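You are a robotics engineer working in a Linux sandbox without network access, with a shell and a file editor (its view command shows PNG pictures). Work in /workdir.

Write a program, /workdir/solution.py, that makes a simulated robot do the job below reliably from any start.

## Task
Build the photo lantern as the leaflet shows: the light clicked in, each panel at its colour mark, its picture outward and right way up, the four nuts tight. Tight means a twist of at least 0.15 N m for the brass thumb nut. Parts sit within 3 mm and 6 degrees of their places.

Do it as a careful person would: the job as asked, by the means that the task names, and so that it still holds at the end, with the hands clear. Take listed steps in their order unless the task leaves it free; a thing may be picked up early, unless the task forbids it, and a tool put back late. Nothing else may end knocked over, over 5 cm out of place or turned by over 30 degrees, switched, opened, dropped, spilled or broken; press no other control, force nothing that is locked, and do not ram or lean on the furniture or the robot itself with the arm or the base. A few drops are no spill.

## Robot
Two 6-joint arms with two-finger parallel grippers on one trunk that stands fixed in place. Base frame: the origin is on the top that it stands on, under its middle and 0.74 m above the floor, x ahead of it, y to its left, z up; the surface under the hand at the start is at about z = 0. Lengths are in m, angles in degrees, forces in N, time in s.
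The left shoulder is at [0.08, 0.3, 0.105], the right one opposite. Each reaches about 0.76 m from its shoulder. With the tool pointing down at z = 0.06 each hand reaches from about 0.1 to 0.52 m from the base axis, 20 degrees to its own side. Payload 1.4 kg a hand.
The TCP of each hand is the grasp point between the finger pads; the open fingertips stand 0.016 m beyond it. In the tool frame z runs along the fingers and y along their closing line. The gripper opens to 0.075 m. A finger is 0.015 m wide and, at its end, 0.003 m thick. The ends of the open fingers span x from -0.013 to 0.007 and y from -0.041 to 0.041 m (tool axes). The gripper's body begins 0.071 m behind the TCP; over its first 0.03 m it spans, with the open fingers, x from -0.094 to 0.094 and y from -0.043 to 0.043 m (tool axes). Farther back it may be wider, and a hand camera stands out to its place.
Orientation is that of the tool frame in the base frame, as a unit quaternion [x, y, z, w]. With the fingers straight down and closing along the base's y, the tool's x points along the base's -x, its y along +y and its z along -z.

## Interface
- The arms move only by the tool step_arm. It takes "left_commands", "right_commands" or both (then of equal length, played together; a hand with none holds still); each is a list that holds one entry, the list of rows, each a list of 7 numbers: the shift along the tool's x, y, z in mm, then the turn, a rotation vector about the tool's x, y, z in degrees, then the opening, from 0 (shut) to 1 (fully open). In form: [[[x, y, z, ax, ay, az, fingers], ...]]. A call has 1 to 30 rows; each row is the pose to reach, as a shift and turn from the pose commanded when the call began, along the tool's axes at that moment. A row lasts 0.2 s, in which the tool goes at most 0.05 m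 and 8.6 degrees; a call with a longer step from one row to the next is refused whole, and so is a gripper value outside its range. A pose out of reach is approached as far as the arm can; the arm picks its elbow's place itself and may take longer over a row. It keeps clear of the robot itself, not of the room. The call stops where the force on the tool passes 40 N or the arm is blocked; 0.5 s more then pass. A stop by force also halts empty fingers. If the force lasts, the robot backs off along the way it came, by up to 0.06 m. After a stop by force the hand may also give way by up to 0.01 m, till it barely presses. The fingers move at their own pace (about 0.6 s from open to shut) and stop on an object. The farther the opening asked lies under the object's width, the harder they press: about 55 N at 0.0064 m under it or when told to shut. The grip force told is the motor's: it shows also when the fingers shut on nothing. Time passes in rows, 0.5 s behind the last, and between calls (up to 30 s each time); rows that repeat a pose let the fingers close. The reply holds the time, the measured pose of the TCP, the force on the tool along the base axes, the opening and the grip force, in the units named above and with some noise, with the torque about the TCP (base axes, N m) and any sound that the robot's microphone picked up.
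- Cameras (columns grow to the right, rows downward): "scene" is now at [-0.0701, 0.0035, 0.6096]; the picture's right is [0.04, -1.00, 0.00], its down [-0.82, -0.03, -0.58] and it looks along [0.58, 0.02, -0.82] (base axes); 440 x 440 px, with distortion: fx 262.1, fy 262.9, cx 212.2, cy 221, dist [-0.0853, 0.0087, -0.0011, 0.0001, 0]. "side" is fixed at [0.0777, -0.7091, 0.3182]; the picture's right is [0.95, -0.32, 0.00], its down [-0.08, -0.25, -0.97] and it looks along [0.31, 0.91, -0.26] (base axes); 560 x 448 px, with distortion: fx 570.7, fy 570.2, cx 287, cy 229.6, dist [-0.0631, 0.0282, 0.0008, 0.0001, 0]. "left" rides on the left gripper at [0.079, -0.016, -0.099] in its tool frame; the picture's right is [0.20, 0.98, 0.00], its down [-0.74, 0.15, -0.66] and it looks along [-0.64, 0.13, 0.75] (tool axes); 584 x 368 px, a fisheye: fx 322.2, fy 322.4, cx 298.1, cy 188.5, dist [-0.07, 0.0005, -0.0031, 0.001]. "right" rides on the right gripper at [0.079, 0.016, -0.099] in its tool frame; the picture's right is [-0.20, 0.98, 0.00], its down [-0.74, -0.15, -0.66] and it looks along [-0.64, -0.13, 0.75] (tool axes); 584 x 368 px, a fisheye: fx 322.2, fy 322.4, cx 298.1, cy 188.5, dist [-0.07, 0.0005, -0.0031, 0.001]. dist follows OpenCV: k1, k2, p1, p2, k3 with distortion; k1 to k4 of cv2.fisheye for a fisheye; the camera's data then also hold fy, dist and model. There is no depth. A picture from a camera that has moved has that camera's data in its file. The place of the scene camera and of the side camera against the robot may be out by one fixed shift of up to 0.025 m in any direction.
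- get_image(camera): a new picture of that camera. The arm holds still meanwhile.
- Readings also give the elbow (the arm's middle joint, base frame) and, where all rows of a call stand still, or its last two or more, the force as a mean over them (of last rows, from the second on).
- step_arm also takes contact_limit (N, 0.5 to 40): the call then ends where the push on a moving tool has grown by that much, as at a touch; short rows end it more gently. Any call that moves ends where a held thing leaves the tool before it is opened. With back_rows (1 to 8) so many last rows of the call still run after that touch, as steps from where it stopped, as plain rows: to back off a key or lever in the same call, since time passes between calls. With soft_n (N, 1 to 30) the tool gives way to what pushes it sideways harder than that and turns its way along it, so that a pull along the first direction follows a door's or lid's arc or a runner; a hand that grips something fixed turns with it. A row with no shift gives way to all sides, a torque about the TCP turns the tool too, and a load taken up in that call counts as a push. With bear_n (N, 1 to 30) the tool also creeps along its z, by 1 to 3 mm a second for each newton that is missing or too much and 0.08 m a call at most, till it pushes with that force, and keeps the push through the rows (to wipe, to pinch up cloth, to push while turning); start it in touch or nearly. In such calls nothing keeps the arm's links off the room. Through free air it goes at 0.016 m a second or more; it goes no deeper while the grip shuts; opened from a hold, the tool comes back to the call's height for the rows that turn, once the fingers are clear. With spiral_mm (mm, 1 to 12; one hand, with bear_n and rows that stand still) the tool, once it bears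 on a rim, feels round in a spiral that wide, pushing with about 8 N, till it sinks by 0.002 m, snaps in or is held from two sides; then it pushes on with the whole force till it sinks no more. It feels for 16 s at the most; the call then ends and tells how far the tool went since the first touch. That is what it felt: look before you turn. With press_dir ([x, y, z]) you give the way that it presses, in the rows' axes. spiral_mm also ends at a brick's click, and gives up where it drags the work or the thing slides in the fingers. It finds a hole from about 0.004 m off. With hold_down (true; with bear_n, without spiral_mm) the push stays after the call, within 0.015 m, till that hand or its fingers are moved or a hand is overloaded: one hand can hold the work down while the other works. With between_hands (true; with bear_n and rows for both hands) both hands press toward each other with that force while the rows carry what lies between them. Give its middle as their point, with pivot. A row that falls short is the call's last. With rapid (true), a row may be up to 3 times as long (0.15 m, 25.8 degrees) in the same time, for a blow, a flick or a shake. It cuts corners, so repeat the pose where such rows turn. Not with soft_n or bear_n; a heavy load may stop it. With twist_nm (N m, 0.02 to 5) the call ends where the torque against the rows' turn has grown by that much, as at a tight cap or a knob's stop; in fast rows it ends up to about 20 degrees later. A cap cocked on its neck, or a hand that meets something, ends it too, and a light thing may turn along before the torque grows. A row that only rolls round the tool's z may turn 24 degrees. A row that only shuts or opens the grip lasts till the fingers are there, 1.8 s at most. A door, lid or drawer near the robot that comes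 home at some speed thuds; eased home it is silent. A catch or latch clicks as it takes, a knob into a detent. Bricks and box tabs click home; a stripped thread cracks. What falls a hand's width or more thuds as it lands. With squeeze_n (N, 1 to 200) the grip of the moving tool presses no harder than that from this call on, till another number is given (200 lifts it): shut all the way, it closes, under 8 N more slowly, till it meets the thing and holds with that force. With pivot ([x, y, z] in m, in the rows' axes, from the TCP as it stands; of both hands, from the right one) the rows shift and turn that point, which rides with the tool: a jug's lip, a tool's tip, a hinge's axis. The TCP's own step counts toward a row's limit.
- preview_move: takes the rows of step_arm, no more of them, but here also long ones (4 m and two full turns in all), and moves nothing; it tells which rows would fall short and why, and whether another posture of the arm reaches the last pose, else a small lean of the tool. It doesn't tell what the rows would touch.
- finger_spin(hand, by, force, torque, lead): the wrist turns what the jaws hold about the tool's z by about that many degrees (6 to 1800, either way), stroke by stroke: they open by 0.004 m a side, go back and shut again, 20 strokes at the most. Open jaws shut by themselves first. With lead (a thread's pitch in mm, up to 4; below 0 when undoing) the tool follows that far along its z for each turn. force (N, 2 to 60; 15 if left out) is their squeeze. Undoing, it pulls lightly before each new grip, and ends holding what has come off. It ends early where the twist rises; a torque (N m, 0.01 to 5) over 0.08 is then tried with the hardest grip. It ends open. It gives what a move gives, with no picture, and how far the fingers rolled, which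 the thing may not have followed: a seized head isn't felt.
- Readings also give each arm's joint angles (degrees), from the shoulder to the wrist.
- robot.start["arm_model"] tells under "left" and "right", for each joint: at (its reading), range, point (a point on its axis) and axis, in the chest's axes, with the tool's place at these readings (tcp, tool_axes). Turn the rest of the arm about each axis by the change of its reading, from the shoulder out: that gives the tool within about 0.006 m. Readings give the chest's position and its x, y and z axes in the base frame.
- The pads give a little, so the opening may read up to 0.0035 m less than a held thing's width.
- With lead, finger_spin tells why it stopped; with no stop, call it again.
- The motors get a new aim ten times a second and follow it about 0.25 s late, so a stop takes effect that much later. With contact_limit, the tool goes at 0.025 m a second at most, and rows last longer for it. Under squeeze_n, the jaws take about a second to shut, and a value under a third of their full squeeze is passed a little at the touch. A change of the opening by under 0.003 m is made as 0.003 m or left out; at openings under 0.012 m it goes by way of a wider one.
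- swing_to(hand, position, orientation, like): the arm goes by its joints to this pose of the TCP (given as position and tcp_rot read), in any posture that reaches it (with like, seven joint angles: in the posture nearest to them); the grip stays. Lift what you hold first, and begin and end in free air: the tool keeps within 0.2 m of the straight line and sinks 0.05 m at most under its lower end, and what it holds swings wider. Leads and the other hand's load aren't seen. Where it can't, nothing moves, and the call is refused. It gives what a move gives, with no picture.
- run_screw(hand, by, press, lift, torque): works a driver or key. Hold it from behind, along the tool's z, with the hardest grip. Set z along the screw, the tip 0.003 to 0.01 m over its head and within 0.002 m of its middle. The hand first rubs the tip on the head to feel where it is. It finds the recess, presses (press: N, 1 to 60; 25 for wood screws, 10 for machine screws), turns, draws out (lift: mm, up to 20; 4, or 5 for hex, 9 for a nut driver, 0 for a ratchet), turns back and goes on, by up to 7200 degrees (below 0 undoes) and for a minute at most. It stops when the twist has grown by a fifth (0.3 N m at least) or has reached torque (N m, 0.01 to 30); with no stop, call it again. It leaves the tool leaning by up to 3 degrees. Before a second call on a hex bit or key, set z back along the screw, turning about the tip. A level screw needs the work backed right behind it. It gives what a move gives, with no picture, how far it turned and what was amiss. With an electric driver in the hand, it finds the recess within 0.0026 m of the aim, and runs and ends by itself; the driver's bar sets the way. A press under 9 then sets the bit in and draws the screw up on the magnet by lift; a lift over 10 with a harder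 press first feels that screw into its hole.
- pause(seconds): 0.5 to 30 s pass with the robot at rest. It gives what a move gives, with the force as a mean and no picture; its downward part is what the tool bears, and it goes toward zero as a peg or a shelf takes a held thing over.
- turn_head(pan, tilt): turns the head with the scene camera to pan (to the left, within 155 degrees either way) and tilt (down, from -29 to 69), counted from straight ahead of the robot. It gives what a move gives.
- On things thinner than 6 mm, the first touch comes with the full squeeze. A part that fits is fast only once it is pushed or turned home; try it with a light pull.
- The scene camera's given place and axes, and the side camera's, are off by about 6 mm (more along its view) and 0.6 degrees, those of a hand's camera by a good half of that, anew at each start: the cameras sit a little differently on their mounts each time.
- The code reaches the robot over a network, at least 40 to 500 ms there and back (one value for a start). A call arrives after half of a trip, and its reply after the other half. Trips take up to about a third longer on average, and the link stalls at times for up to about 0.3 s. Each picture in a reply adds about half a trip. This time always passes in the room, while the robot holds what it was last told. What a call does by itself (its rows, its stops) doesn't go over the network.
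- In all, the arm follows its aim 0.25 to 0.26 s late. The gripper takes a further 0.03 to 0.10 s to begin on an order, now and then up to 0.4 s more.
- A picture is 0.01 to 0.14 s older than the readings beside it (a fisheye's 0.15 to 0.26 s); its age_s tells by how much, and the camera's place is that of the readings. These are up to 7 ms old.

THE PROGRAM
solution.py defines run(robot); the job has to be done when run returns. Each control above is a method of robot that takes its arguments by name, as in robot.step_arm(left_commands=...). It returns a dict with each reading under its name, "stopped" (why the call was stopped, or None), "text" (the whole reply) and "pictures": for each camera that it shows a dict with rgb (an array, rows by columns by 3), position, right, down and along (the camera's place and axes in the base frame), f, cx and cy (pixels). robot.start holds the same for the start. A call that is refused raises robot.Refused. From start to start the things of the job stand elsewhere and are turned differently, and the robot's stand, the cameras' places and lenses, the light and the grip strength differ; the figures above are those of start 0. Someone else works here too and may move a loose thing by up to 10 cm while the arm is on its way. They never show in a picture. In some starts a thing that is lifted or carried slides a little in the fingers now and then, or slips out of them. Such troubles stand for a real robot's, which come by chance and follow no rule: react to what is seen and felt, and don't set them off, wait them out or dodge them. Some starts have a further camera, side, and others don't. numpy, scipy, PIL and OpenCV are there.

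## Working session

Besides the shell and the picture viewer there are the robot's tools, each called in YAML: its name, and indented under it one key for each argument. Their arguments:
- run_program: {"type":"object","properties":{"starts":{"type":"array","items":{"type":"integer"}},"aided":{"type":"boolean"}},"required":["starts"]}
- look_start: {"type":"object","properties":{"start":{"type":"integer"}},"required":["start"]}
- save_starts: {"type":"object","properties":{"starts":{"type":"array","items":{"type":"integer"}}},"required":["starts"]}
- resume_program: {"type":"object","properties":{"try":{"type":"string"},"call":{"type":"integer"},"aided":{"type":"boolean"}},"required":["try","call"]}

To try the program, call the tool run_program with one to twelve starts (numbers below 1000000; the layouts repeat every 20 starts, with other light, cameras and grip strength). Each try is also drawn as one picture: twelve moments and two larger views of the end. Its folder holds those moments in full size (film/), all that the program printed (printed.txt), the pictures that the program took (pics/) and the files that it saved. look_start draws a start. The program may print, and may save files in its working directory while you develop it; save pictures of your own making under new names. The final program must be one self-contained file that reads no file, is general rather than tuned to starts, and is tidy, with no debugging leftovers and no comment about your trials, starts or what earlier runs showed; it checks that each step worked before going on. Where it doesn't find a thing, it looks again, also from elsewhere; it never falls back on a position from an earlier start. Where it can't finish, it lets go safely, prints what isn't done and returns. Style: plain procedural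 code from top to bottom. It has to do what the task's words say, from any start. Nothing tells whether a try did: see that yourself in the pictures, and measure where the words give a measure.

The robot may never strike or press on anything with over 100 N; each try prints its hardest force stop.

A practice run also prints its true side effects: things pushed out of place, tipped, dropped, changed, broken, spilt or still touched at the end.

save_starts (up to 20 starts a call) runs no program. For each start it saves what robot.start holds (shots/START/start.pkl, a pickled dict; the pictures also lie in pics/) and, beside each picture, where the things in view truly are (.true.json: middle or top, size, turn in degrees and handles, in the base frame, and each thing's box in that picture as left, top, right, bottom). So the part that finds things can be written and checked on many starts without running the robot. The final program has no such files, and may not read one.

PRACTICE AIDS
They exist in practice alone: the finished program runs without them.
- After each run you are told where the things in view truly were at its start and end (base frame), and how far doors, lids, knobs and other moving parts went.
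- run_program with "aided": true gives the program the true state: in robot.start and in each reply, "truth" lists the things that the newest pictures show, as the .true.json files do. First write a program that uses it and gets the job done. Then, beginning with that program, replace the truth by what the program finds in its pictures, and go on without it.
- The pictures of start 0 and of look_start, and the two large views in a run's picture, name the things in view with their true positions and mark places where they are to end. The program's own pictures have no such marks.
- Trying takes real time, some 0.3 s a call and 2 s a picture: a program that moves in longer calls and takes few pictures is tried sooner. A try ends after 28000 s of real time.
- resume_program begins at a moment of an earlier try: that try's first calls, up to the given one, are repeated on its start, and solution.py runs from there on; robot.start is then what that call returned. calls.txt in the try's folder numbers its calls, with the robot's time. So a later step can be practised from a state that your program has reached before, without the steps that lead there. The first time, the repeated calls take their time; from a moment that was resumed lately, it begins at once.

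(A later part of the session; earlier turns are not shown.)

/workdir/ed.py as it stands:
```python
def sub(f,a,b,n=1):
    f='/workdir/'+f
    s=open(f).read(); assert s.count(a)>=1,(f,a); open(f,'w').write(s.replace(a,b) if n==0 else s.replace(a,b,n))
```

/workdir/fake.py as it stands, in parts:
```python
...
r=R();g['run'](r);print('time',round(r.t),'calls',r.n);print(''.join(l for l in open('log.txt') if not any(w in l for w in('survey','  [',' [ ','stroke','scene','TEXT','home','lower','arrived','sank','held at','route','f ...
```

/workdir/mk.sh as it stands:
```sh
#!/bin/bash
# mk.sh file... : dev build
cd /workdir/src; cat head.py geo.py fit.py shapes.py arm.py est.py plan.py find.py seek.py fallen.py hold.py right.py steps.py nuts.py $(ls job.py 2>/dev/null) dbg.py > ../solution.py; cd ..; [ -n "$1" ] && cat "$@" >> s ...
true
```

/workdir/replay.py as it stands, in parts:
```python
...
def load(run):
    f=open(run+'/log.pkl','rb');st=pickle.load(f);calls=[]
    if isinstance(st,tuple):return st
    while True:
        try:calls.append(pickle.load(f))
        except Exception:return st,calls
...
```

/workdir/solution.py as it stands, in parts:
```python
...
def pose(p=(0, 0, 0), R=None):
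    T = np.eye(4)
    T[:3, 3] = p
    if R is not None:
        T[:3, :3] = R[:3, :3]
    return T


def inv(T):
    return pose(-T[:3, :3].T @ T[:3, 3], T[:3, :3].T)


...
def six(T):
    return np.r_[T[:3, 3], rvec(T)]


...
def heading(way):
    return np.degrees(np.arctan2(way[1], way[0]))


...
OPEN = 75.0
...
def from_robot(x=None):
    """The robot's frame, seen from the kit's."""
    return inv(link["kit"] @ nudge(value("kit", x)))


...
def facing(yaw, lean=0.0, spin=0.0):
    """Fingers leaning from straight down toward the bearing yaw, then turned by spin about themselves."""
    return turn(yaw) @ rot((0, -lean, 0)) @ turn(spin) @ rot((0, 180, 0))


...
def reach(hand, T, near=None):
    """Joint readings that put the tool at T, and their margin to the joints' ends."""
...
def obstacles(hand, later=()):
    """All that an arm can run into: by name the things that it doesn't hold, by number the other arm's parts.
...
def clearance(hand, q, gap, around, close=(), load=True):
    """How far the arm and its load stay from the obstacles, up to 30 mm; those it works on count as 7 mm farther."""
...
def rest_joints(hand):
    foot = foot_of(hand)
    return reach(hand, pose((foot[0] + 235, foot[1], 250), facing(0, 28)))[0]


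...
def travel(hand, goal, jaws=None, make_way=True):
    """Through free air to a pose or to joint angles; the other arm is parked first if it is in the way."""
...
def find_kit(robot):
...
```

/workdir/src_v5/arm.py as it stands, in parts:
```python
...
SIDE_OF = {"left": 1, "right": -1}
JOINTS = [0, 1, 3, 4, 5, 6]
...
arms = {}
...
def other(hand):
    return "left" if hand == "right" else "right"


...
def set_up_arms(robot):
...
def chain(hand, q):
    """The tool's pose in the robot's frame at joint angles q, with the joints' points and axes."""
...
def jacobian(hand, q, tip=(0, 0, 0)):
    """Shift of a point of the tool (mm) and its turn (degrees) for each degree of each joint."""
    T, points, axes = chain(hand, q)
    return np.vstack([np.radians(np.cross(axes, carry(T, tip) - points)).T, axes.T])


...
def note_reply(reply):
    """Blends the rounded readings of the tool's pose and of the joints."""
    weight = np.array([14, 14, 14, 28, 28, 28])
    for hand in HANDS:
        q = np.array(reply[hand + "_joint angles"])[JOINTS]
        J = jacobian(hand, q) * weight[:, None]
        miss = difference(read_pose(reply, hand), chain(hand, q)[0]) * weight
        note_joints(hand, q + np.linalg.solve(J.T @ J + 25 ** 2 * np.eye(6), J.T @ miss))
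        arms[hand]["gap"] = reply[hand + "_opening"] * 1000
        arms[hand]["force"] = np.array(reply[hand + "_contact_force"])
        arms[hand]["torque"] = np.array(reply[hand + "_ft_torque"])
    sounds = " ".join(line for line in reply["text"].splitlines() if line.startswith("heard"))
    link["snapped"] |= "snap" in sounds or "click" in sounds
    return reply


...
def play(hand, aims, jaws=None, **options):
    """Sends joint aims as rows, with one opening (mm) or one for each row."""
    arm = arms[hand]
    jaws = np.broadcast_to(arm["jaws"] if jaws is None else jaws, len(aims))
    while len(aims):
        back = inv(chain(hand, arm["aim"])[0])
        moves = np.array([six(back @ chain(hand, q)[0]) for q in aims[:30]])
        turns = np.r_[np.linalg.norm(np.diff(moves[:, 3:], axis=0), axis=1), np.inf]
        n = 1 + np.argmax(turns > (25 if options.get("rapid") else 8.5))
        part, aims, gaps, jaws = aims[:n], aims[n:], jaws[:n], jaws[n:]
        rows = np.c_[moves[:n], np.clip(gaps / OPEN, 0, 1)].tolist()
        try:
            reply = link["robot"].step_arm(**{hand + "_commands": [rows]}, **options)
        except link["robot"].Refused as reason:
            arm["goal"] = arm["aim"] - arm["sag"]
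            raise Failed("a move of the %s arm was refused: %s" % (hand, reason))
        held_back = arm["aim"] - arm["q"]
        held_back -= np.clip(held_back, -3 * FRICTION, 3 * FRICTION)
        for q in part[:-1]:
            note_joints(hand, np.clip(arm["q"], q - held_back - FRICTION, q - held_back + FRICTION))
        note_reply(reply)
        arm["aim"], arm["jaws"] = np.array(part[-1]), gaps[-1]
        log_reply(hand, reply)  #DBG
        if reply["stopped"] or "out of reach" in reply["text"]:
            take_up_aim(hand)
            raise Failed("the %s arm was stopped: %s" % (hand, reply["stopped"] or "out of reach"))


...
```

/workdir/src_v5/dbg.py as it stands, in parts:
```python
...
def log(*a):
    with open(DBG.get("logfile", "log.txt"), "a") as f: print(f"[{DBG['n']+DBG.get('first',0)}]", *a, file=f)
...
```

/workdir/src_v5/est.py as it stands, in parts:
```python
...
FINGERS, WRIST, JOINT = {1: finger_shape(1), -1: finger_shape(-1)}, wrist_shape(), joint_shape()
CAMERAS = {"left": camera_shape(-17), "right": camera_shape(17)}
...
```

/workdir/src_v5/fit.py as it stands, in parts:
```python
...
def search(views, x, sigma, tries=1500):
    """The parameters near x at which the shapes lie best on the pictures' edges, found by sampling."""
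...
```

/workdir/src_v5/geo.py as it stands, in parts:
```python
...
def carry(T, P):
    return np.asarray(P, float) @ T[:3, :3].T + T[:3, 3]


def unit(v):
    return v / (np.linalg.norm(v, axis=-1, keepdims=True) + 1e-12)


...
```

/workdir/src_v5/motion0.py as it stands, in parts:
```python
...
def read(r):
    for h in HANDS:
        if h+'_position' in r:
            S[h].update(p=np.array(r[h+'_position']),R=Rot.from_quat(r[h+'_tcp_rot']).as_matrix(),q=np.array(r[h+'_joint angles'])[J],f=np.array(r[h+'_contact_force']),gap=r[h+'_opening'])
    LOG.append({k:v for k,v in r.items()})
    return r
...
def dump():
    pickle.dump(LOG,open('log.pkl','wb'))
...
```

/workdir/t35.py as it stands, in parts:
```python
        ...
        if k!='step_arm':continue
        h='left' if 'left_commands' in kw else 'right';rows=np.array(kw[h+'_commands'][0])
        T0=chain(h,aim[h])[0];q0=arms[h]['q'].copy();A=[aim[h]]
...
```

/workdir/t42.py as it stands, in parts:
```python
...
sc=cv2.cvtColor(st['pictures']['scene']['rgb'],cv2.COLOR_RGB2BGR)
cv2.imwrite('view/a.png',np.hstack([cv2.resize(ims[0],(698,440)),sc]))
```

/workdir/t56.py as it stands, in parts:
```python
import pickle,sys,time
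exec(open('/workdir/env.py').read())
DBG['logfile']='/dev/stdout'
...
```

View /workdir/runs/024_start101/film.png

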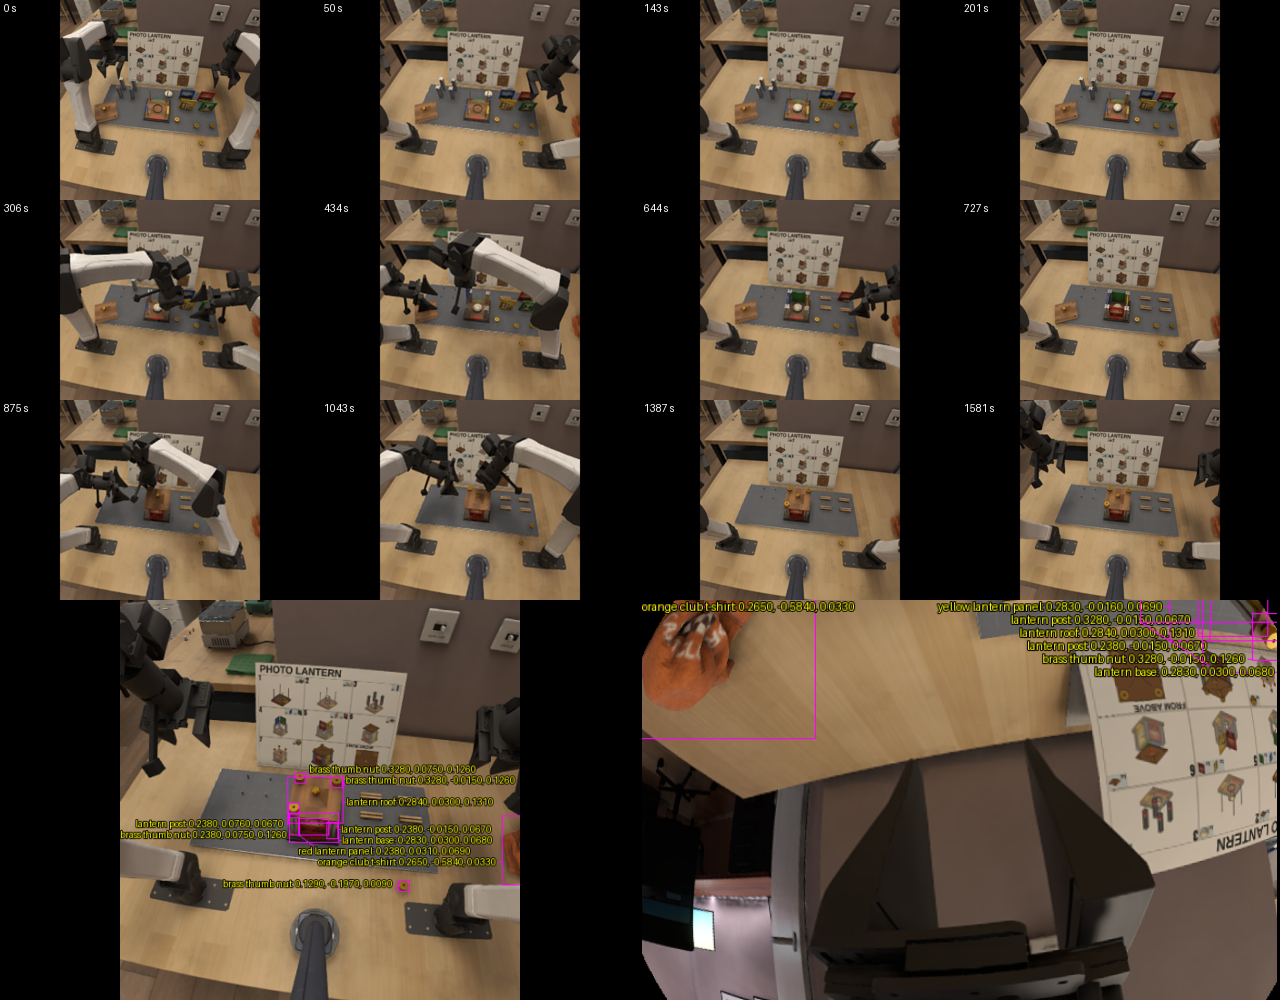

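```bash
cd /workdir; cat env.py; cat > t60.py <<'E'
exec(open('/workdir/env.py').read())
import re,glob
for f in sorted(glob.glob('runs/02[14]_*/log.pkl')+glob.glob('runs/019_*/log.pkl')):
    if "robot's body" not in open(f.replace('.pkl','.txt')).read(): continue
    F=open(f,'rb'); st=pickle.load(F)
    class R: start=st
    set_up_arms(R); n=0
    while True:
        try: k,kw,r=pickle.load(F)
        except EOFError: break
        n+=1
        if "robot's body" in r.get('text',''):
            hand='left' if 'left_commands' in kw else 'right'
            q=np.array(r[hand+'_joint angles'])[JOINTS]; qo=np.array(r[other(hand)+'_joint angles'])[JOINTS]
            T,P,A=chain(hand,q)
            print(f[5:-8],n,hand,q,'tcp',T[:3,3].round(),'cam',carry(T,(85,0,-113)).round(),'j',P[2].round(),P[3].round(),P[4].round(),'other',qo[0], re.search(r'row \d+',r['text'])[0],len(kw[hand+'_commands'][0]))
print(arms['left']['points'],arms['left']['axes'],arms['left']['limits'],arms['left']['at'])
E
OMP_NUM_THREADS=1 python3 t60.py
```

```text
"""setup(n): namespace of solution.py with the kit of layout n placed, no robot"""
import pickle,json,numpy as np
exec(compile(open('/workdir/solution.py').read(),'solution.py','exec'))
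DBG['logfile']='/dev/null'
def setup(n):
    st=pickle.load(open(f'/workdir/shots/{n}/start.pkl','rb'))
    st['truth']=json.load(open(f'/workdir/shots/{n}/pics/000_scene.true.json'))['things']
    class R: start=st
    things.clear();belief.update(x=np.zeros(0),P=np.zeros((0,0)),blocks={})
    set_up_arms(R);b=[o for o in st['truth'] if o['name']=='lantern base'][0]['centre']
    set_up_belief(pose((b[0]*1000,b[1]*1000,0)))
    put("base", pose(), np.full(6, 0.01), shape=base_shape(), middle=(0, 0, 50))
    put("board", pose(), np.zeros(6), shape=board_shape())
    put("room", pose(), np.zeros(6), shape=room_shape());put("robot", from_robot(), np.zeros(6), shape=robot_shape())
    for h in HANDS:
        arms[h]['q']=rest_joints(h);arms[h]['goal']=arms[h]['q'].copy();arms[h]['slack']=arms[h]['q'].copy()
    return st
def lantern():
    for n,rod in zip(POSTS,RODS):put(n,pose((*rod,FLOOR)),np.zeros(6),shape=post_shape())
    for n,c in zip(PANELS,SIDES):put(n,pose(R=turn(SIDES[c]))@pose((45,0,BASE_TOP)),np.zeros(6),shape=panel_shape())
    put('roof',pose((0,0,POST_TOP)),np.zeros(6),shape=roof_shape())
019_start1 701 left [ 77.2  30.   84.4  27.8  60.9 -37.2] tcp [ 118. -215.   82.] cam [193. -96.  99.] j [ 94. 152. 334.] [149. -90. 287.] [ 166. -165.  253.] other -40.9 row 10 12
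019_start1 710 left [ 77.6  29.4  85.6  26.8  61.1 -37.1] tcp [ 114. -214.   81.] cam [190. -95.  98.] j [ 92. 154. 335.] [145. -88. 286.] [ 162. -163.  252.] other -41.0 row 10 12
019_start16 522 right [ 79.9 -24.8 148.7  55.4 115.8 -92.5] tcp [ 197. -171.   53.] cam [ 224. -174.  192.] j [  44. -389.  345.] [  86. -156.  258.] [  93. -116.  184.] other -40.6 row 2 4
021_start21 674 left [ 77.5  29.9  84.9  27.2  61.1 -37. ] tcp [ 116. -215.   81.] cam [191. -97.  97.] j [ 93. 152. 334.] [146. -90. 285.] [ 163. -165.  251.] other -41.1 row 10 12
021_start25 718 right [ 93.1 -19.2 145.9  64.2 117.3 -66.9] tcp [ 166. -184.   60.] cam [ 184. -190.  200.] j [  64. -367.  354.] [  51. -135.  256.] [  50. -110.  176.] other -2.0 row 17 20
021_start25 727 right [ 89.8 -22.6 150.9  62.1 136.   99.1] tcp [ 150. -185.   26.] cam [  10. -168.   41.] j [  60. -381.  349.] [  60. -152.  244.] [  61. -127.  164.] other -2.1 row 3 4
024_start101 694 left [ 77.2  29.9  84.7  27.3  61.2 -37.3] tcp [ 119. -215.   82.] cam [194. -96.  99.] j [ 93. 152. 334.] [148. -89. 287.] [ 165. -164.  253.] other -40.6 row 7 9
024_start101 705 right [ 42.3 -34.9 148.4  67.   65.  -97.1] tcp [ 129. -196.   35.] cam [ 221. -280.  102.] j [ -37. -388.  321.] [ 147. -221.  279.] [ 176. -195.  204.] other 0.6 row 3 4
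024_start101 711 left [ 74.5  39.   73.   43.5  50.8 -61.5] tcp [ 124. -212.   59.] cam [ 234. -126.   79.] j [110. 121. 310.] [ 176. -120.  274.] [ 194. -184.  223.] other -41.4 row 1 3
024_start101 717 left [ 80.3  23.4  96.6  14.2  75.4 -16.9] tcp [ 116. -206.   81.] cam [146. -69.  94.] j [ 81. 177. 348.] [122. -62. 277.] [ 135. -141.  254.] other -41.5 row 7 9
024_start101 720 left [ 77.8  24.1  95.   18.5  67.3 -27.8] tcp [ 122. -199.   79.] cam [176. -69.  94.] j [ 87. 175. 346.] [138. -63. 280.] [ 155. -140.  252.] other -41.5 row 25 27
024_start101 724 left [82.2 55.7 33.9 75.2 92.9 30.7] tcp [ 115. -207.   73.] cam [  53. -115.  161.] j [ 92.  64. 254.] [ 125. -178.  316.] [ 133. -235.  255.] other -41.5 row 25 28
024_start101 727 left [ 77.   20.   99.3  18.9  67.3 -27.9] tcp [ 124. -179.   84.] cam [176. -49. 101.] j [ 85. 193. 353.] [139. -44. 286.] [ 157. -121.  257.] other -41.5 row 26 27
024_start101 737 right [ 67.1 -31.7 144.5  70.9 103.9 111.9] tcp [ 111. -179.   44.] cam [  30. -105.  133.] j [  14. -409.  330.] [ 111. -180.  290.] [ 124. -148.  213.] other -0.3 row 1 4
024_start103 638 right [ 68.1 -23.  147.5  67.7 121.2 104.6] tcp [ 148. -214.   24.] cam [  41. -136.   72.] j [  29. -377.  348.] [ 117. -158.  259.] [ 126. -137.  178.] other -0.1 row 3 4
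024_start105 666 right [ 92.2 -19.1 145.7  63.7 117.2 -67.9] tcp [ 168. -183.   60.] cam [ 186. -189.  200.] j [  62. -367.  355.] [  54. -134.  257.] [  53. -109.  177.] other -2.1 row 17 20
024_start105 677 right [ 89.3 -22.4 150.4  62.9 135.4  99.8] tcp [ 149. -186.   27.] cam [  10. -167.   43.] j [  59. -381.  349.] [  62. -151.  246.] [  62. -126.  166.] other -1.6 row 3 4
[[ 60.  300.1  64.1]
 [ 80.  299.9 105. ]
 [190.8 299.2 344.7]
 [442.5 297.6 360.4]
 [481.6 297.4 286.1]
 [441.9 297.5 251.1]] [[ 0.    0.   -1.  ]
 [ 0.01  1.    0.  ]
 [ 0.01  1.    0.  ]
 [ 0.01  1.    0.  ]
 [ 1.   -0.01 -0.01]
 [ 0.01  0.01  1.  ]] [[-148.  173.]
 [ -88.  118.]
 [   2.  175.]
 [ -88.   88.]
 [   2.  178.]
 [-118.  118.]] [ 0.37 24.81 75.38 80.14 89.71  0.43]
```

```bash
cd /workdir; cat > src/exp30.py <<'E'
# map of the robot's own body check
import re
def main(robot):
    h=int(robot.start['pictures']['scene']['rgb'].sum())%9973; rng=np.random.default_rng(h)
    find_kit(robot); out=[]
    def ask(hand,qs):
        back=inv(chain(hand,arms[hand]['aim'])[0])
        rows=[[*six(back@chain(hand,q)[0]),arms[hand]['jaws']/OPEN] for q in qs]
        try: return robot.r.preview_move(**{hand+'_commands':[np.array(rows).tolist()]})['text']
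        except robot.Refused as e: return 'REFUSED %s'%e
    for hand,aside,jaws in (('left',40,33),('right',40,33),('right',0,75),('left',0,75)):
        travel(hand,rest_joints(hand),jaws); q=rest_joints(other(hand)); q[0]-=aside; travel(other(hand),q)
        q0=arms[hand]['aim'].copy(); n=0
        while n<90:
            p=np.array([rng.uniform(40,230),rng.uniform(-380,380),rng.uniform(20,230)])
            R=facing(heading(p[:2]-arms[hand]['points'][0][:2])+rng.uniform(-115,115),rng.uniform(-25,60))
            q1,m=reach(hand,from_robot()@pose(p,R))
            if m<2: continue
            around={k:v for k,v in obstacles(hand).items() if k=='robot' or not isinstance(k,str)}
            if clearance(hand,q1,jaws,around)>rng.uniform(10,33): continue
            n+=1; s=np.linspace(0,1,31); t=ask(hand,[q0+(q1-q0)*k for k in s[1:]]); rec=dict(hand=hand,q0=q0,q1=q1,qo=arms[other(hand)]['q'].copy(),jaws=jaws,t=t,s=s[1:])
            f=re.search(r'row (\d+)',t)
            if f and 'body' in t and int(f[1])>1:
                k=int(f[1]); s2=np.r_[np.linspace(0,s[k-1],13)[1:],np.linspace(s[k-1],s[k],19)[1:]]
                rec.update(t2=ask(hand,[q0+(q1-q0)*k for k in s2]),s2=s2)
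            out.append(rec)
        pickle.dump((dict(robot.start),out),open('body.pkl','wb'))
    print(out[0]['t'][:400])
E
./mk.sh src/exp30.py; python3 -c "import ast;ast.parse(open('solution.py').read())"; grep -n "preview" fake.py | head -2
```

```text
(no output)
```

run_program:
  starts: [1,3,5,13]
  aided: true

```text
start 1: the program ran to its end; ended at 192 s after 481 calls; force stops 0; side effects: none; picture: runs/025_start1/film.png
truly, at the start (base frame, m): lantern post middle [0.407, 0.18, 0.056], turned -90.0 degrees; red lantern panel middle [0.375, -0.23, 0.054], turned -90.0 degrees; lantern post middle [0.345, 0.18, 0.056], turned -90.0 degrees; yellow lantern panel middle [0.309, -0.122, 0.054], turned -90.0 degrees; lantern post middle [0.407, 0.25, 0.056], turned -90.0 degrees; green lantern panel middle [0.309, -0.23, 0.054], turned -90.0 degrees; lantern post middle [0.345, 0.25, 0.056], turned -90.0 degrees; blue lantern panel middle [0.375, -0.122, 0.054], turned -90.0 degrees; lantern roof middle [0.239, 0.308, 0.028], turned -66.0 degrees; lantern puck light middle [0.393, -0.022, 0.023], turned -101.0 degrees; brass thumb nut middle [0.232, -0.075, 0.019], turned 100.0 degrees; brass thumb nut middle [0.209, -0.173, 0.019], turned 111.0 degrees; brass thumb nut middle [0.129, -0.197, 0.009], turned 71.0 degrees; brass thumb nut middle [0.217, -0.254, 0.019], turned -90.0 degrees; lantern base middle [0.283, 0.03, 0.068], turned -90.0 degrees; lantern kit board middle [0.305, 0.03, 0.013], turned -90.0 degrees
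truly, at the end (base frame, m): lantern post middle [0.407, 0.18, 0.056], turned -90.0 degrees; red lantern panel middle [0.375, -0.23, 0.054], turned -90.0 degrees; lantern post middle [0.345, 0.18, 0.056], turned -90.0 degrees; yellow lantern panel middle [0.309, -0.122, 0.054], turned -90.0 degrees; lantern post middle [0.407, 0.25, 0.056], turned -90.0 degrees; green lantern panel middle [0.309, -0.23, 0.054], turned -90.0 degrees; lantern post middle [0.345, 0.25, 0.056], turned -90.0 degrees; blue lantern panel middle [0.375, -0.122, 0.054], turned -90.0 degrees; lantern roof middle [0.239, 0.308, 0.028], turned -66.0 degrees; lantern puck light middle [0.393, -0.022, 0.023], turned -101.0 degrees; brass thumb nut middle [0.232, -0.075, 0.019], turned 100.0 degrees; brass thumb nut middle [0.209, -0.173, 0.019], turned 111.0 degrees; brass thumb nut middle [0.129, -0.197, 0.009], turned 71.0 degrees; brass thumb nut middle [0.217, -0.254, 0.019], turned -90.0 degrees; lantern base middle [0.283, 0.03, 0.068], turned -90.0 degrees; orange club t-shirt middle [0.265, -0.584, 0.033], its own corners (two of the hem, then the upper outer ends) [[0.199, -0.587, 0.002], [0.256, -0.589, 0.001], [0.293, -0.683, 0.001], [0.208, -0.506, 0.006]], the middle of its top edge [0.347, -0.59, 0.002], 20% lying open
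every row is in reach

start 3: the program ran to its end; ended at 128 s after 489 calls; force stops 0; side effects: none; picture: runs/025_start3/film.png
truly, at the start (base frame, m): lantern post middle [0.407, 0.18, 0.056], turned -90.0 degrees; red lantern panel middle [0.375, -0.23, 0.054], turned -90.0 degrees; lantern post middle [0.345, 0.18, 0.056], turned -90.0 degrees; yellow lantern panel middle [0.309, -0.122, 0.054], turned -90.0 degrees; lantern post middle [0.407, 0.25, 0.056], turned -90.0 degrees; green lantern panel middle [0.309, -0.23, 0.054], turned -90.0 degrees; lantern post middle [0.345, 0.25, 0.056], turned -90.0 degrees; blue lantern panel middle [0.375, -0.122, 0.054], turned -90.0 degrees; lantern roof middle [0.207, 0.263, 0.028], turned -124.0 degrees; lantern puck light middle [0.41, 0.069, 0.023], turned -14.0 degrees; brass thumb nut middle [0.144, -0.063, 0.009], turned 151.0 degrees; brass thumb nut middle [0.236, -0.096, 0.019], turned -47.0 degrees; brass thumb nut middle [0.157, -0.208, 0.009], turned -19.0 degrees; brass thumb nut middle [0.217, -0.254, 0.019], turned -90.0 degrees; photo lantern leaflet middle [0.564, -0.048, 0.133], turned -91.0 degrees; lantern base middle [0.283, 0.03, 0.068], turned -90.0 degrees
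truly, at the end (base frame, m): lantern post middle [0.407, 0.18, 0.056], turned -90.0 degrees; red lantern panel middle [0.375, -0.23, 0.054], turned -90.0 degrees; lantern post middle [0.345, 0.18, 0.056], turned -90.0 degrees; yellow lantern panel middle [0.309, -0.122, 0.054], turned -90.0 degrees; lantern post middle [0.407, 0.25, 0.056], turned -90.0 degrees; green lantern panel middle [0.309, -0.23, 0.054], turned -90.0 degrees; lantern post middle [0.345, 0.25, 0.056], turned -90.0 degrees; blue lantern panel middle [0.375, -0.122, 0.054], turned -90.0 degrees; lantern roof middle [0.207, 0.263, 0.028], turned -124.0 degrees; lantern puck light middle [0.41, 0.069, 0.023], turned -14.0 degrees; brass thumb nut middle [0.144, -0.063, 0.009], turned 151.0 degrees; brass thumb nut middle [0.236, -0.096, 0.019], turned -47.0 degrees; brass thumb nut middle [0.157, -0.208, 0.009], turned -19.0 degrees; brass thumb nut middle [0.217, -0.254, 0.019], turned -90.0 degrees; lantern base middle [0.283, 0.03, 0.068], turned -90.0 degrees; orange club t-shirt middle [0.265, -0.584, 0.033], its own corners (two of the hem, then the upper outer ends) [[0.199, -0.587, 0.002], [0.256, -0.589, 0.001], [0.293, -0.683, 0.001], [0.208, -0.506, 0.006]], the middle of its top edge [0.347, -0.59, 0.002], 20% lying open
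every row is in reach

start 5: the program ran to its end; ended at 191 s after 485 calls; force stops 0; side effects: none; picture: runs/025_start5/film.png
truly, at the start (base frame, m): lantern post middle [0.407, 0.18, 0.056], turned -90.0 degrees; red lantern panel middle [0.375, -0.23, 0.054], turned -90.0 degrees; lantern post middle [0.345, 0.18, 0.056], turned -90.0 degrees; yellow lantern panel middle [0.309, -0.122, 0.054], turned -90.0 degrees; lantern post middle [0.407, 0.25, 0.056], turned -90.0 degrees; green lantern panel middle [0.309, -0.23, 0.054], turned -90.0 degrees; lantern post middle [0.345, 0.25, 0.056], turned -90.0 degrees; blue lantern panel middle [0.375, -0.122, 0.054], turned -90.0 degrees; lantern roof middle [0.196, 0.325, 0.028], turned 110.0 degrees; lantern puck light middle [0.421, -0.014, 0.023], turned 124.0 degrees; brass thumb nut middle [0.217, -0.092, 0.019], turned -90.0 degrees; brass thumb nut middle [0.138, -0.119, 0.009], turned 81.0 degrees; brass thumb nut middle [0.155, -0.178, 0.011], turned -99.0 degrees; brass thumb nut middle [0.232, -0.251, 0.019], turned 46.0 degrees; lantern base middle [0.283, 0.03, 0.068], turned -90.0 degrees; lantern kit board middle [0.305, 0.03, 0.013], turned -90.0 degrees
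truly, at the end (base frame, m): lantern post middle [0.407, 0.18, 0.056], turned -90.0 degrees; red lantern panel middle [0.375, -0.23, 0.054], turned -90.0 degrees; lantern post middle [0.345, 0.18, 0.056], turned -90.0 degrees; yellow lantern panel middle [0.309, -0.122, 0.054], turned -90.0 degrees; lantern post middle [0.407, 0.25, 0.056], turned -90.0 degrees; green lantern panel middle [0.309, -0.23, 0.054], turned -90.0 degrees; lantern post middle [0.345, 0.25, 0.056], turned -90.0 degrees; blue lantern panel middle [0.375, -0.122, 0.054], turned -90.0 degrees; lantern roof middle [0.196, 0.325, 0.028], turned 110.0 degrees; lantern puck light middle [0.421, -0.014, 0.023], turned 124.0 degrees; brass thumb nut middle [0.217, -0.092, 0.019], turned -90.0 degrees; brass thumb nut middle [0.138, -0.119, 0.009], turned 81.0 degrees; brass thumb nut middle [0.155, -0.178, 0.011], turned -99.0 degrees; brass thumb nut middle [0.232, -0.251, 0.019], turned 46.0 degrees; lantern base middle [0.283, 0.03, 0.068], turned -90.0 degrees; orange club t-shirt middle [0.265, -0.584, 0.033], its own corners (two of the hem, then the upper outer ends) [[0.199, -0.587, 0.002], [0.256, -0.589, 0.001], [0.293, -0.683, 0.001], [0.208, -0.506, 0.006]], the middle of its top edge [0.347, -0.59, 0.002], 20% lying open
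every row is in reach

start 13: the program ran to its end; ended at 283 s after 480 calls; force stops 0; side effects: none; picture: runs/025_start13/film.png
truly, at the start (base frame, m): lantern post middle [0.407, 0.18, 0.056], turned -90.0 degrees; red lantern panel middle [0.375, -0.23, 0.054], turned -90.0 degrees; lantern post middle [0.345, 0.18, 0.056], turned -90.0 degrees; yellow lantern panel middle [0.309, -0.122, 0.054], turned -90.0 degrees; lantern post middle [0.407, 0.25, 0.056], turned -90.0 degrees; green lantern panel middle [0.309, -0.23, 0.054], turned -90.0 degrees; lantern post middle [0.345, 0.25, 0.056], turned -90.0 degrees; blue lantern panel middle [0.375, -0.122, 0.054], turned -90.0 degrees; lantern roof middle [0.21, 0.194, 0.028], turned -45.0 degrees; lantern puck light middle [0.406, 0.108, 0.023], turned 177.0 degrees; brass thumb nut middle [0.153, -0.101, 0.009], turned -103.0 degrees; brass thumb nut middle [0.217, -0.146, 0.019], turned -90.0 degrees; brass thumb nut middle [0.232, -0.196, 0.019], turned 81.0 degrees; brass thumb nut middle [0.217, -0.254, 0.019], turned -90.0 degrees; photo lantern leaflet middle [0.569, -0.077, 0.133], turned -88.0 degrees; lantern base middle [0.283, 0.03, 0.068], turned -90.0 degrees
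truly, at the end (base frame, m): lantern post middle [0.407, 0.18, 0.056], turned -90.0 degrees; red lantern panel middle [0.375, -0.23, 0.054], turned -90.0 degrees; lantern post middle [0.345, 0.18, 0.056], turned -90.0 degrees; yellow lantern panel middle [0.309, -0.122, 0.054], turned -90.0 degrees; lantern post middle [0.407, 0.25, 0.056], turned -90.0 degrees; green lantern panel middle [0.309, -0.23, 0.054], turned -90.0 degrees; lantern post middle [0.345, 0.25, 0.056], turned -90.0 degrees; blue lantern panel middle [0.375, -0.122, 0.054], turned -90.0 degrees; lantern roof middle [0.21, 0.194, 0.028], turned -45.0 degrees; lantern puck light middle [0.406, 0.108, 0.023], turned 177.0 degrees; brass thumb nut middle [0.153, -0.101, 0.009], turned -103.0 degrees; brass thumb nut middle [0.217, -0.146, 0.019], turned -90.0 degrees; brass thumb nut middle [0.232, -0.196, 0.019], turned 81.0 degrees; brass thumb nut middle [0.217, -0.254, 0.019], turned -90.0 degrees; lantern base middle [0.283, 0.03, 0.068], turned -90.0 degrees; orange club t-shirt middle [0.265, -0.584, 0.033], its own corners (two of the hem, then the upper outer ends) [[0.199, -0.587, 0.002], [0.256, -0.589, 0.001], [0.293, -0.683, 0.001], [0.208, -0.506, 0.006]], the middle of its top edge [0.347, -0.59, 0.002], 20% lying open
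every row is in reach
```

```bash
cd /workdir; cat > t61.py <<'E'
exec(open('/workdir/env.py').read())
import re,glob,collections
C=collections.Counter(); ex={}
for f in sorted(glob.glob('runs/025_*/body.pkl')):
    st,out=pickle.load(open(f,'rb'))
    for r in out:
        k=re.sub(r'[\d.]+','#',r['t'])[:110]; C[k]+=1; ex[k]=r
for k,n in C.most_common(8): print(n,ex[k]['t'][:700],'\n   >>',ex[k].get('t2','')[:300])
E
OMP_NUM_THREADS=1 python3 t61.py
```

```text
978 every row is in reach 
   >> 
41 right hand would fall short: row 30 (row 30: the arm would meet the robot's body; short by 0.007 m and 2.0 degrees; no clear posture reaches the last pose from here; it does with the tool turned by [-10.0, 11.0, -1.0] degrees about the base axes) 
   >> right hand would fall short: row 27, 28, 29, 30 (row 27: the arm would meet the robot's body; short by 0.004 m and 1.0 degrees; no clear posture reaches the last pose from here; it does with the tool turned by [-10.0, 11.0, -1.0] degrees about the base axes)
38 left hand would fall short: row 30 (row 30: the arm would meet the robot's body; short by 0.011 m and 2.0 degrees; no clear posture reaches the last pose from here; it does with the tool turned by [5.0, 14.0, -2.0] degrees about the base axes) 
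   >> left hand would fall short: row 14, 15, 16, 17, 18, 19, 20, 21, 22, 23, 24, 25, 26, 27, 28, 29, 30 (row 14: the arm would meet the robot's body; short by 0.004 m and 1.0 degrees; no clear posture reaches the last pose from here; it does with the tool turned by [5.0, 14.0, -2.0] degrees about the bas
33 left hand would fall short: row 29, 30 (row 29: the arm would meet the robot's body; short by 0.009 m and 1.0 degrees; no clear posture reaches the last pose from here) 
   >> left hand would fall short: row 20, 21, 22, 23, 24, 25, 26, 27, 28, 29, 30 (row 20: the arm would meet the robot's body; short by 0.003 m and 1.0 degrees; no clear posture reaches the last pose from here; it does with the tool turned by [-18.0, 24.0, 0.0] degrees about the base axes)
28 right hand would fall short: row 28, 29, 30 (row 28: the arm would meet the robot's body; short by 0.017 m and 5.0 degrees; no clear posture reaches the last pose from here) 
   >> right hand would fall short: row 16, 17, 18, 19, 20, 21, 22, 23, 24, 25, 26, 27, 28, 29, 30 (row 16: the arm would meet the robot's body; short by 0.004 m and 1.0 degrees; no clear posture reaches the last pose from here; it does with the tool turned by [-3.0, 14.0, -3.0] degrees about the base axes
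25 right hand would fall short: row 29, 30 (row 29: the arm would meet the robot's body; short by 0.025 m and 2.0 degrees; no clear posture reaches the last pose from here; it does with the tool turned by [15.0, 24.0, 10.0] degrees about the base axes) 
   >> right hand would fall short: row 16, 17, 18, 19, 20, 21, 22, 23, 24, 25, 26, 27, 28, 29, 30 (row 16: the arm would meet the robot's body; short by 0.004 m and 0.0 degrees; no clear posture reaches the last pose from here; it does with the tool turned by [16.0, 24.0, 10.0] degrees about the base axes
23 left hand would fall short: row 28, 29, 30 (row 28: the arm would meet the robot's body; short by 0.009 m and 1.0 degrees; no clear posture reaches the last pose from here) 
   >> left hand would fall short: row 23, 24, 25, 26, 27, 28, 29, 30 (row 23: the arm would meet the robot's body; short by 0.003 m and 0.0 degrees; no clear posture reaches the last pose from here; it does with the tool turned by [-7.0, 6.0, -12.0] degrees about the base axes)
20 right hand would fall short: row 26, 27, 28, 29, 30 (row 26: the arm would meet the robot's body; short by 0.011 m and 2.0 degrees; no clear posture reaches the last pose from here) 
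   >> right hand would fall short: row 15, 16, 17, 18, 19, 20, 21, 22, 23, 24, 25, 26, 27, 28, 29, 30 (row 15: the arm would meet the robot's body; short by 0.004 m and 1.0 degrees; no clear posture reaches the last pose from here; it does with the tool turned by [-18.0, 24.0, 1.0] degrees about the base 
```

```bash
cd /workdir; cat > t62.py <<'E'
exec(open('/workdir/env.py').read())
import re,glob
B=[];FREE=[]
def frames(hand,q):
    arm=arms[hand];R,shift,F=np.eye(3),np.zeros(3),[]
    for point,spin in zip(arm['points'],arm['axes']*np.radians(q-arm['at'])[:,None]):
        p=R@point+shift;R=R@cv2.Rodrigues(spin)[0];shift=p-R@point;F.append(pose(shift,R))
    return F
for f in sorted(glob.glob('runs/025_*/body.pkl')):
    st,out=pickle.load(open(f,'rb'))
    class R: start=st
    set_up_arms(R)
    for r in out:
        h=r['hand']; rec=lambda q:dict(hand=h,q=q,T=chain(h,q)[0],P=chain(h,q)[1],A=chain(h,q)[2],Po=chain(other(h),r['qo'])[1],To=chain(other(h),r['qo'])[0],jaws=r['jaws'],qo=r['qo'])
        if 'every row' in r['t']: FREE.append(rec(r['q1']))
        elif 't2' in r and 'body' in r['t2']:
            m=re.search(r'row (\d+): the arm would meet the robot.s body; short by ([\d.]+) m',r['t2'])
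            if not m or int(m[1])<12: continue
            s=r['s2'][int(m[1])-1]; q=r['q0']+(r['q1']-r['q0'])*s
            v=np.linalg.norm(jacobian(h,q)[:3]@(r['q1']-r['q0'])); s-=float(m[2])*1000/v
            B.append(rec(r['q0']+(r['q1']-r['q0'])*s))
pickle.dump((B,FREE),open('body_pts.pkl','wb')); print(len(B),len(FREE))
def seg(p,a,b):
    t=np.clip((p-a)@(b-a)/((b-a)@(b-a)),0,1); return np.linalg.norm(p-a-t[...,None]*(b-a),axis=-1)
def feats(r):
    T,P,Po=r['T'],r['P'],r['Po']; L=np.linspace
    mov=dict(cam=carry(T,[(85,17*(1 if r['hand']=='right' else -1),-113)]),tip=carry(T,[(0,s*r['jaws']/2,10) for s in(1,-1)]),body=carry(T,[(x,y,-70) for x in (-90,0) for y in(-35,35)]),motor=carry(T,L((-44,0,-90),(-44,0,-170),5)),w=L(P[3],P[4],5),fore=L(P[2],P[3],12))
    fix=dict(mast=(np.array([0,0,0.]),np.array([0,0,600.])),foot=(P[0]*(1,1,0),P[0]*(1,1,1.6)),ofoot=(Po[0]*(1,1,0),Po[0]*(1,1,1.6)),up=(P[1],P[2]),oup=(Po[1],Po[2]),ofore=(Po[2],Po[3]),otool=(Po[4],r['To'][:3,3]))
    return {(a,b):seg(p,*s).min() for a,p in mov.items() for b,s in fix.items() if (a,b) not in(('fore','up'),('fore','foot'))}
FB=[feats(r) for r in B];FF=[feats(r) for r in FREE]
for k in FB[0]:
    f=np.sort([x[k] for x in FF]); b=np.sort([x[k] for x in FB]); 
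    if b[0]<f[0]+12: print(k,'free',f[:4].round(),'bound',b[:2].round(),'n<',(b<f[0]).sum(),(b<f[0]+10).sum(),np.histogram(b,f[0]+np.arange(-30,31,5))[0])
E
OMP_NUM_THREADS=1 python3 t62.py
```

```text
353 978
('cam', 'mast') free [3. 4. 7. 8.] bound [8. 8.] n< 0 4 [ 0  0  0  0  0  0  2  2  6  3 12  3]
('cam', 'foot') free [75. 76. 78. 79.] bound [72. 73.] n< 8 49 [ 0  0  0  0  0  8 25 16 18 19 13 11]
('cam', 'ofoot') free [ 88.  99. 105. 124.] bound [ 92. 109.] n< 0 1 [0 0 0 0 0 0 1 0 0 0 2 0]
('cam', 'up') free [51. 53. 53. 54.] bound [50. 50.] n< 9 64 [ 0  0  0  0  0  9 32 23 55 13  6  6]
('cam', 'ofore') free [151. 175. 178. 178.] bound [161. 172.] n< 0 0 [0 0 0 0 0 0 0 0 1 0 1 0]
('tip', 'mast') free [17. 24. 27. 27.] bound [27. 38.] n< 0 0 [0 0 0 0 0 0 0 0 1 0 2 4]
('tip', 'foot') free [66. 72. 74. 75.] bound [68. 69.] n< 0 13 [ 0  0  0  0  0  0  3 10 21 21 25 14]
('tip', 'ofoot') free [67. 68. 70. 72.] bound [77. 89.] n< 0 1 [0 0 0 0 0 0 0 1 0 0 1 1]
('tip', 'up') free [58. 59. 59. 60.] bound [53. 55.] n< 11 33 [ 0  0  0  0  0 11 12 10 22 17 12 12]
('body', 'mast') free [ 5.  7.  7. 12.] bound [5. 5.] n< 2 8 [0 0 0 0 0 2 0 6 5 7 5 5]
('body', 'foot') free [75. 77. 82. 82.] bound [74. 74.] n< 2 31 [ 0  0  0  0  0  2 12 17 15  9 28 11]
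('body', 'ofoot') free [83. 87. 89. 90.] bound [70. 70.] n< 2 4 [0 0 0 2 0 0 1 1 4 0 4 1]
('body', 'up') free [56. 58. 62. 66.] bound [56. 56.] n< 1 27 [ 0  0  0  0  0  1  7 19 11 16 21 17]
('body', 'oup') free [53. 56. 56. 64.] bound [59. 67.] n< 0 1 [0 0 0 0 0 0 0 1 2 1 2 2]
('motor', 'mast') free [10. 15. 20. 27.] bound [12. 20.] n< 0 2 [0 0 0 0 0 0 1 1 1 2 3 5]
('motor', 'foot') free [127. 128. 129. 131.] bound [120. 123.] n< 4 18 [ 0  0  0  0  1  3  7  7 22 12 21 21]
('motor', 'ofoot') free [137. 139. 142. 144.] bound [120. 121.] n< 3 7 [0 0 2 0 1 0 2 2 3 2 1 2]
('motor', 'up') free [108. 109. 112. 112.] bound [102. 105.] n< 2 12 [ 0  0  0  0  1  1  5  5 23 14 12 32]
('motor', 'oup') free [ 94.  99. 109. 111.] bound [104. 104.] n< 0 2 [0 0 0 0 0 0 0 2 1 0 0 1]
('w', 'mast') free [11. 15. 25. 27.] bound [3. 6.] n< 4 11 [0 0 0 0 1 3 4 3 3 2 5 2]
('w', 'foot') free [135. 139. 160. 169.] bound [129. 165.] n< 1 1 [0 0 0 0 1 0 0 0 0 0 0 0]
('w', 'up') free [115. 117. 142. 149.] bound [112. 145.] n< 1 1 [0 0 0 0 0 1 0 0 0 0 0 0]
('w', 'oup') free [ 94.  98. 102. 105.] bound [ 83. 107.] n< 1 1 [0 0 0 1 0 0 0 0 2 2 0 3]
('fore', 'mast') free [ 3.  7.  7. 12.] bound [14. 15.] n< 0 0 [0 0 0 0 0 0 0 0 4 1 1 3]
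('fore', 'ofoot') free [203. 212. 226. 227.] bound [194. 209.] n< 1 2 [0 0 0 0 1 0 0 1 0 1 0 0]
('fore', 'oup') free [133. 141. 142. 143.] bound [142. 142.] n< 0 2 [0 0 0 0 0 0 0 2 0 1 1 1]
```

```bash
cd /workdir; cat > t63.py <<'E'
exec(open('/workdir/env.py').read())
from scipy.optimize import least_squares
B,FREE=pickle.load(open('body_pts.pkl','rb')); ALL=B+FREE; nb=len(B)
print({k:len(s['points']) for k,s in dict(c=CAMERAS['left'],w=WRIST,f=FINGERS[1],j=JOINT).items()})
def pts(r):
    T=r['T'];P=r['P']
    return [carry(T,CAMERAS[r['hand']]['points']),carry(T,WRIST['points']),np.vstack([carry(T@pose((0,s*r['jaws']/2,0)),FINGERS[s]['points']) for s in(1,-1)]),np.linspace(P[3],P[4],5)]
M=[np.array(x) for x in zip(*map(pts,ALL))]
P=np.array([r['P'] for r in ALL]);Po=np.array([r['Po'] for r in ALL])
def seg(p,a,b):
    a,b=a[:,None],b[:,None];d=b-a;t=np.clip(((p-a)*d).sum(2)/(d*d).sum(2),0,1); return np.linalg.norm(p-a-t[...,None]*d,axis=-1).min(1)
def D(x):
    out=[]
    for Q in (P,Po):
        f=Q[:,0]*(1,1,0); u=unit(Q[:,2]-Q[:,1])
        for a,b,r in ((f+(0,0,x[0]),f+(0,0,x[1]),x[2]),(Q[:,1],Q[:,1]+(0,0,1e-3),x[3]),(Q[:,1]+u*x[4],Q[:,2]+u*x[5],x[6])):
            out.append([seg(m,a,b)-r-e for m,e in zip(M,(0,x[7],x[8],x[9]))])
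    return np.array(out).reshape(-1,len(ALL))
def res(x):
    d=D(x).min(0); return np.r_[d[:nb],np.minimum(d[nb:],0)]
x=least_squares(res,[0,50,50,45,30,0,35,0,0,30],loss='soft_l1',f_scale=2,diff_step=None).x
print(x); d=D(x); m=d.min(0); k=d.argmin(0)
print('bound',np.percentile(m[:nb],[0,1,5,25,50,75,95,99,100]),'free',np.sort(m[nb:])[:12])
for j in np.unique(k[:nb]):
    s=m[:nb][k[:nb]==j]; print(['own','other'][j//12],['foot','shoulder','upper'][j//4%3],['cam','wrist','finger','w'][j%4],len(s),np.percentile(s,[0,10,50,90,100]))
for i in np.argsort(-m[:nb])[:8]: print(m[i].round(),k[i],B[i]['hand'],B[i]['q'].round(),B[i]['T'][:3,3].round(),B[i]['qo'][0].round())
E
OMP_NUM_THREADS=1 python3 t63.py; sed -n '/^def add_solid/,/^def /p' src/fit.py
```

```text
{'c': 300, 'w': 839, 'f': 463, 'j': 114}
def add_solid(shape, corners):
    corners = np.array(corners, float)
    hull = ConvexHull(corners)
    shape["solids"].append(hull.equations[np.unique(hull.equations.round(4), axis=0, return_index=True)[1]])
    points = [corners[hull.vertices]]
    for a, b in {tuple(sorted(face[[k - 1, k]])) for face in hull.simplices for k in range(3)}:
        length = np.linalg.norm(corners[a] - corners[b])
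        if length < 160:
            points.append(np.linspace(corners[a], corners[b], int(length / 5) + 2))
    points = np.vstack(points)
    points = points[np.unique((points / 4).round(), axis=0, return_index=True)[1]]
    shape["points"] = np.vstack([shape["points"], corners[hull.vertices], points])
    shape["centre"] = (shape["points"].min(0) + shape["points"].max(0)) / 2
    shape["radius"] = np.linalg.norm(shape["points"] - shape["centre"], axis=1).max()


def add_block(shape, corners, z0, z1):Traceback (most recent call last):
  File "/workdir/t63.py", line 8, in <module>
    M=[np.array(x) for x in zip(*map(pts,ALL))]
       ~~~~~~~~^^^
ValueError: setting an array element with a sequence. The requested array has an inhomogeneous shape after 1 dimensions. The detected shape was (1331,) + inhomogeneous part.
```

```bash
cd /workdir; python3 - <<'E'
from ed import sub
sub('t63.py',"carry(T,CAMERAS[r['hand']]['points']),carry(T,WRIST['points']),np.vstack([carry(T@pose((0,s*r['jaws']/2,0)),FINGERS[s]['points']) for s in(1,-1)])",
"carry(T,CAMERAS['left']['points'][::2]*(1,SIDE_OF[r['hand']],1)),carry(T,WRIST['points'][::4]),np.vstack([carry(T@pose((0,s*r['jaws']/2,0)),FINGERS[1]['points'][::4]*(1,s,1)) for s in(1,-1)])")
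E
OMP_NUM_THREADS=1 timeout 550 python3 t63.py
```

```text
{'c': 300, 'w': 839, 'f': 463, 'j': 114}
[  7.81 -22.51  88.99  33.35   6.66   6.83  36.67  26.48 -29.54 119.28]
bound [-72.56 -44.44 -12.07  -3.52   5.12  54.34  95.42  96.23  96.29] free [-61.55 -58.28 -54.04 -51.35 -49.41 -48.45 -46.55 -46.07 -45.04 -45.02 -44.1  -41.41]
own foot cam 1 [0.61 0.61 0.61 0.61 0.61]
own foot wrist 1 [15.98 15.98 15.98 15.98 15.98]
own shoulder cam 3 [ 8.6   9.06 10.88 11.26 11.35]
own shoulder wrist 2 [-19.18 -18.65 -16.56 -14.46 -13.94]
own upper cam 124 [-10.61  -7.52   0.08   7.03  78.99]
own upper wrist 93 [-14.98  -9.78   2.56  14.04  56.75]
own upper w 69 [-44.21  14.34  92.16  96.09  96.29]
other upper wrist 2 [32.9  33.56 36.21 38.85 39.51]
other upper w 58 [-72.56 -33.25  48.82  84.25  95.07]
96.0 11 left [ 95.  -2. 104.  48. 141.  54.] [138. -53. 184.] 0.0
96.0 11 left [104.   0. 105.  83. 129.  99.] [ 70.  41. 133.] -40.0
96.0 11 left [  77.   -5.  104.   86.   65. -103.] [ 85.  59. 147.] -1.0
96.0 11 right [ 95.   7. 105.  63. 102. -78.] [110.  19. 106.] 1.0
96.0 11 left [ 89.   3. 102.  63.  93.  16.] [ 62.  10. 118.] 0.0
96.0 11 left [ 99.  -7. 105.  77.  94. -77.] [ 73.  44. 159.] -41.0
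96.0 11 left [ 81.   1. 105.  66. 101.  84.] [ 99.  -3. 115.] -41.0
96.0 11 left [ 83.  -4. 106.  67. 106.  71.] [101.  15. 134.] -1.0
```

```bash
cd /workdir; cat > t64.py <<'E'
src=open('t63.py').read(); exec(src[:src.index('def D(x)')])
M.append(np.linspace(P[:,2],P[:,3],14).transpose(1,0,2))
def own(x):
    out=[]
    for Q in (P,Po):
        f=Q[:,0]*(1,1,0); u=unit(Q[:,2]-Q[:,1])
        for a,b,r in ((f+(0,0,0),f+(0,0,60),45),(Q[:,1],Q[:,1]+(0,0,1e-3),40),(Q[:,1],Q[:,2],36)):
            out.append([seg(m,a,b)-r for m in M[:3]])
    return np.array(out).reshape(-1,len(ALL))
m=own(0).min(0); print('bound',np.percentile(m[:nb],[0,1,5,25,50,60,70,75,95]),'free',np.sort(m[nb:])[:12])
un=np.nonzero(m[:nb]>20)[0]; print(len(un))
import matplotlib; matplotlib.use('Agg'); import matplotlib.pyplot as plt
fig,ax=plt.subplots(1,3,figsize=(15,6))
for idx,c in ((np.arange(nb,len(ALL)),'0.8'),(un,'r')):
    for i in idx:
        L=np.vstack([P[i,2:5],carry(ALL[i]['T'],[(-44,0,-70),(0,0,0)])]); C=carry(ALL[i]['T'],[(0,0,-113),(85,0,-113)])
        for a,(u,v) in zip(ax,((0,1),(0,2),(1,2))):
            a.plot(L[:,u],L[:,v],c=c,lw=.4); a.plot(C[1:,u],C[1:,v],'.',c='b' if c=='r' else '0.6',ms=3); a.set_aspect('equal')
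plt.tight_layout();plt.savefig('view/a.png',dpi=85)
E
OMP_NUM_THREADS=1 timeout 550 python3 t64.py
```

```text
{'c': 300, 'w': 839, 'f': 463, 'j': 114}
bound [ -9.94  -9.38  -6.5    2.67   9.67  16.94  62.61 110.32 177.28] free [-9.96 -3.82 -3.61 -3.42 -1.01 -0.73  0.73  1.13  1.17  1.3   1.98  2.19]
134Traceback (most recent call last):
  File "/workdir/t64.py", line 12, in <module>
    import matplotlib; matplotlib.use('Agg'); import matplotlib.pyplot as plt
    ^^^^^^^^^^^^^^^^^
ModuleNotFoundError: No module named 'matplotlib'
```

```bash
cd /workdir; python3 - <<'E'
s=open('t64.py').read(); s=s[:s.index('import matplotlib')]+'''
im=np.full((560,1500,3),255,np.uint8)
for idx,c in ((np.arange(nb,len(ALL)),(200,200,200)),(un,(0,0,255))):
    for i in idx:
        L=np.vstack([P[i,2:5],carry(ALL[i]['T'],[(-44,0,-70),(0,0,0)])]); C=carry(ALL[i]['T'],[(85,0,-113)])
        for o,(u,v) in zip(((150,280),(650,520),(1230,520)),((0,1),(0,2),(1,2))):
            f=lambda X:(X[:,[u,v]]*(1,-1)*(.8)+o).astype(np.int32)
            cv2.polylines(im,[f(L)],False,c,1); cv2.circle(im,tuple(f(C)[0].tolist()),2,(255,0,0) if c[0]==0 else (150,150,150),-1); cv2.circle(im,o,4,(0,160,0),-1)
cv2.imwrite('view/a.png',im)
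'''
open('t64.py','w').write(s)
E
OMP_NUM_THREADS=1 timeout 550 python3 t64.py
```

```text
{'c': 300, 'w': 839, 'f': 463, 'j': 114}
bound [ -9.94  -9.38  -6.5    2.67   9.67  16.94  62.61 110.32 177.28] free [-9.96 -3.82 -3.61 -3.42 -1.01 -0.73  0.73  1.13  1.17  1.3   1.98  2.19]
134
```

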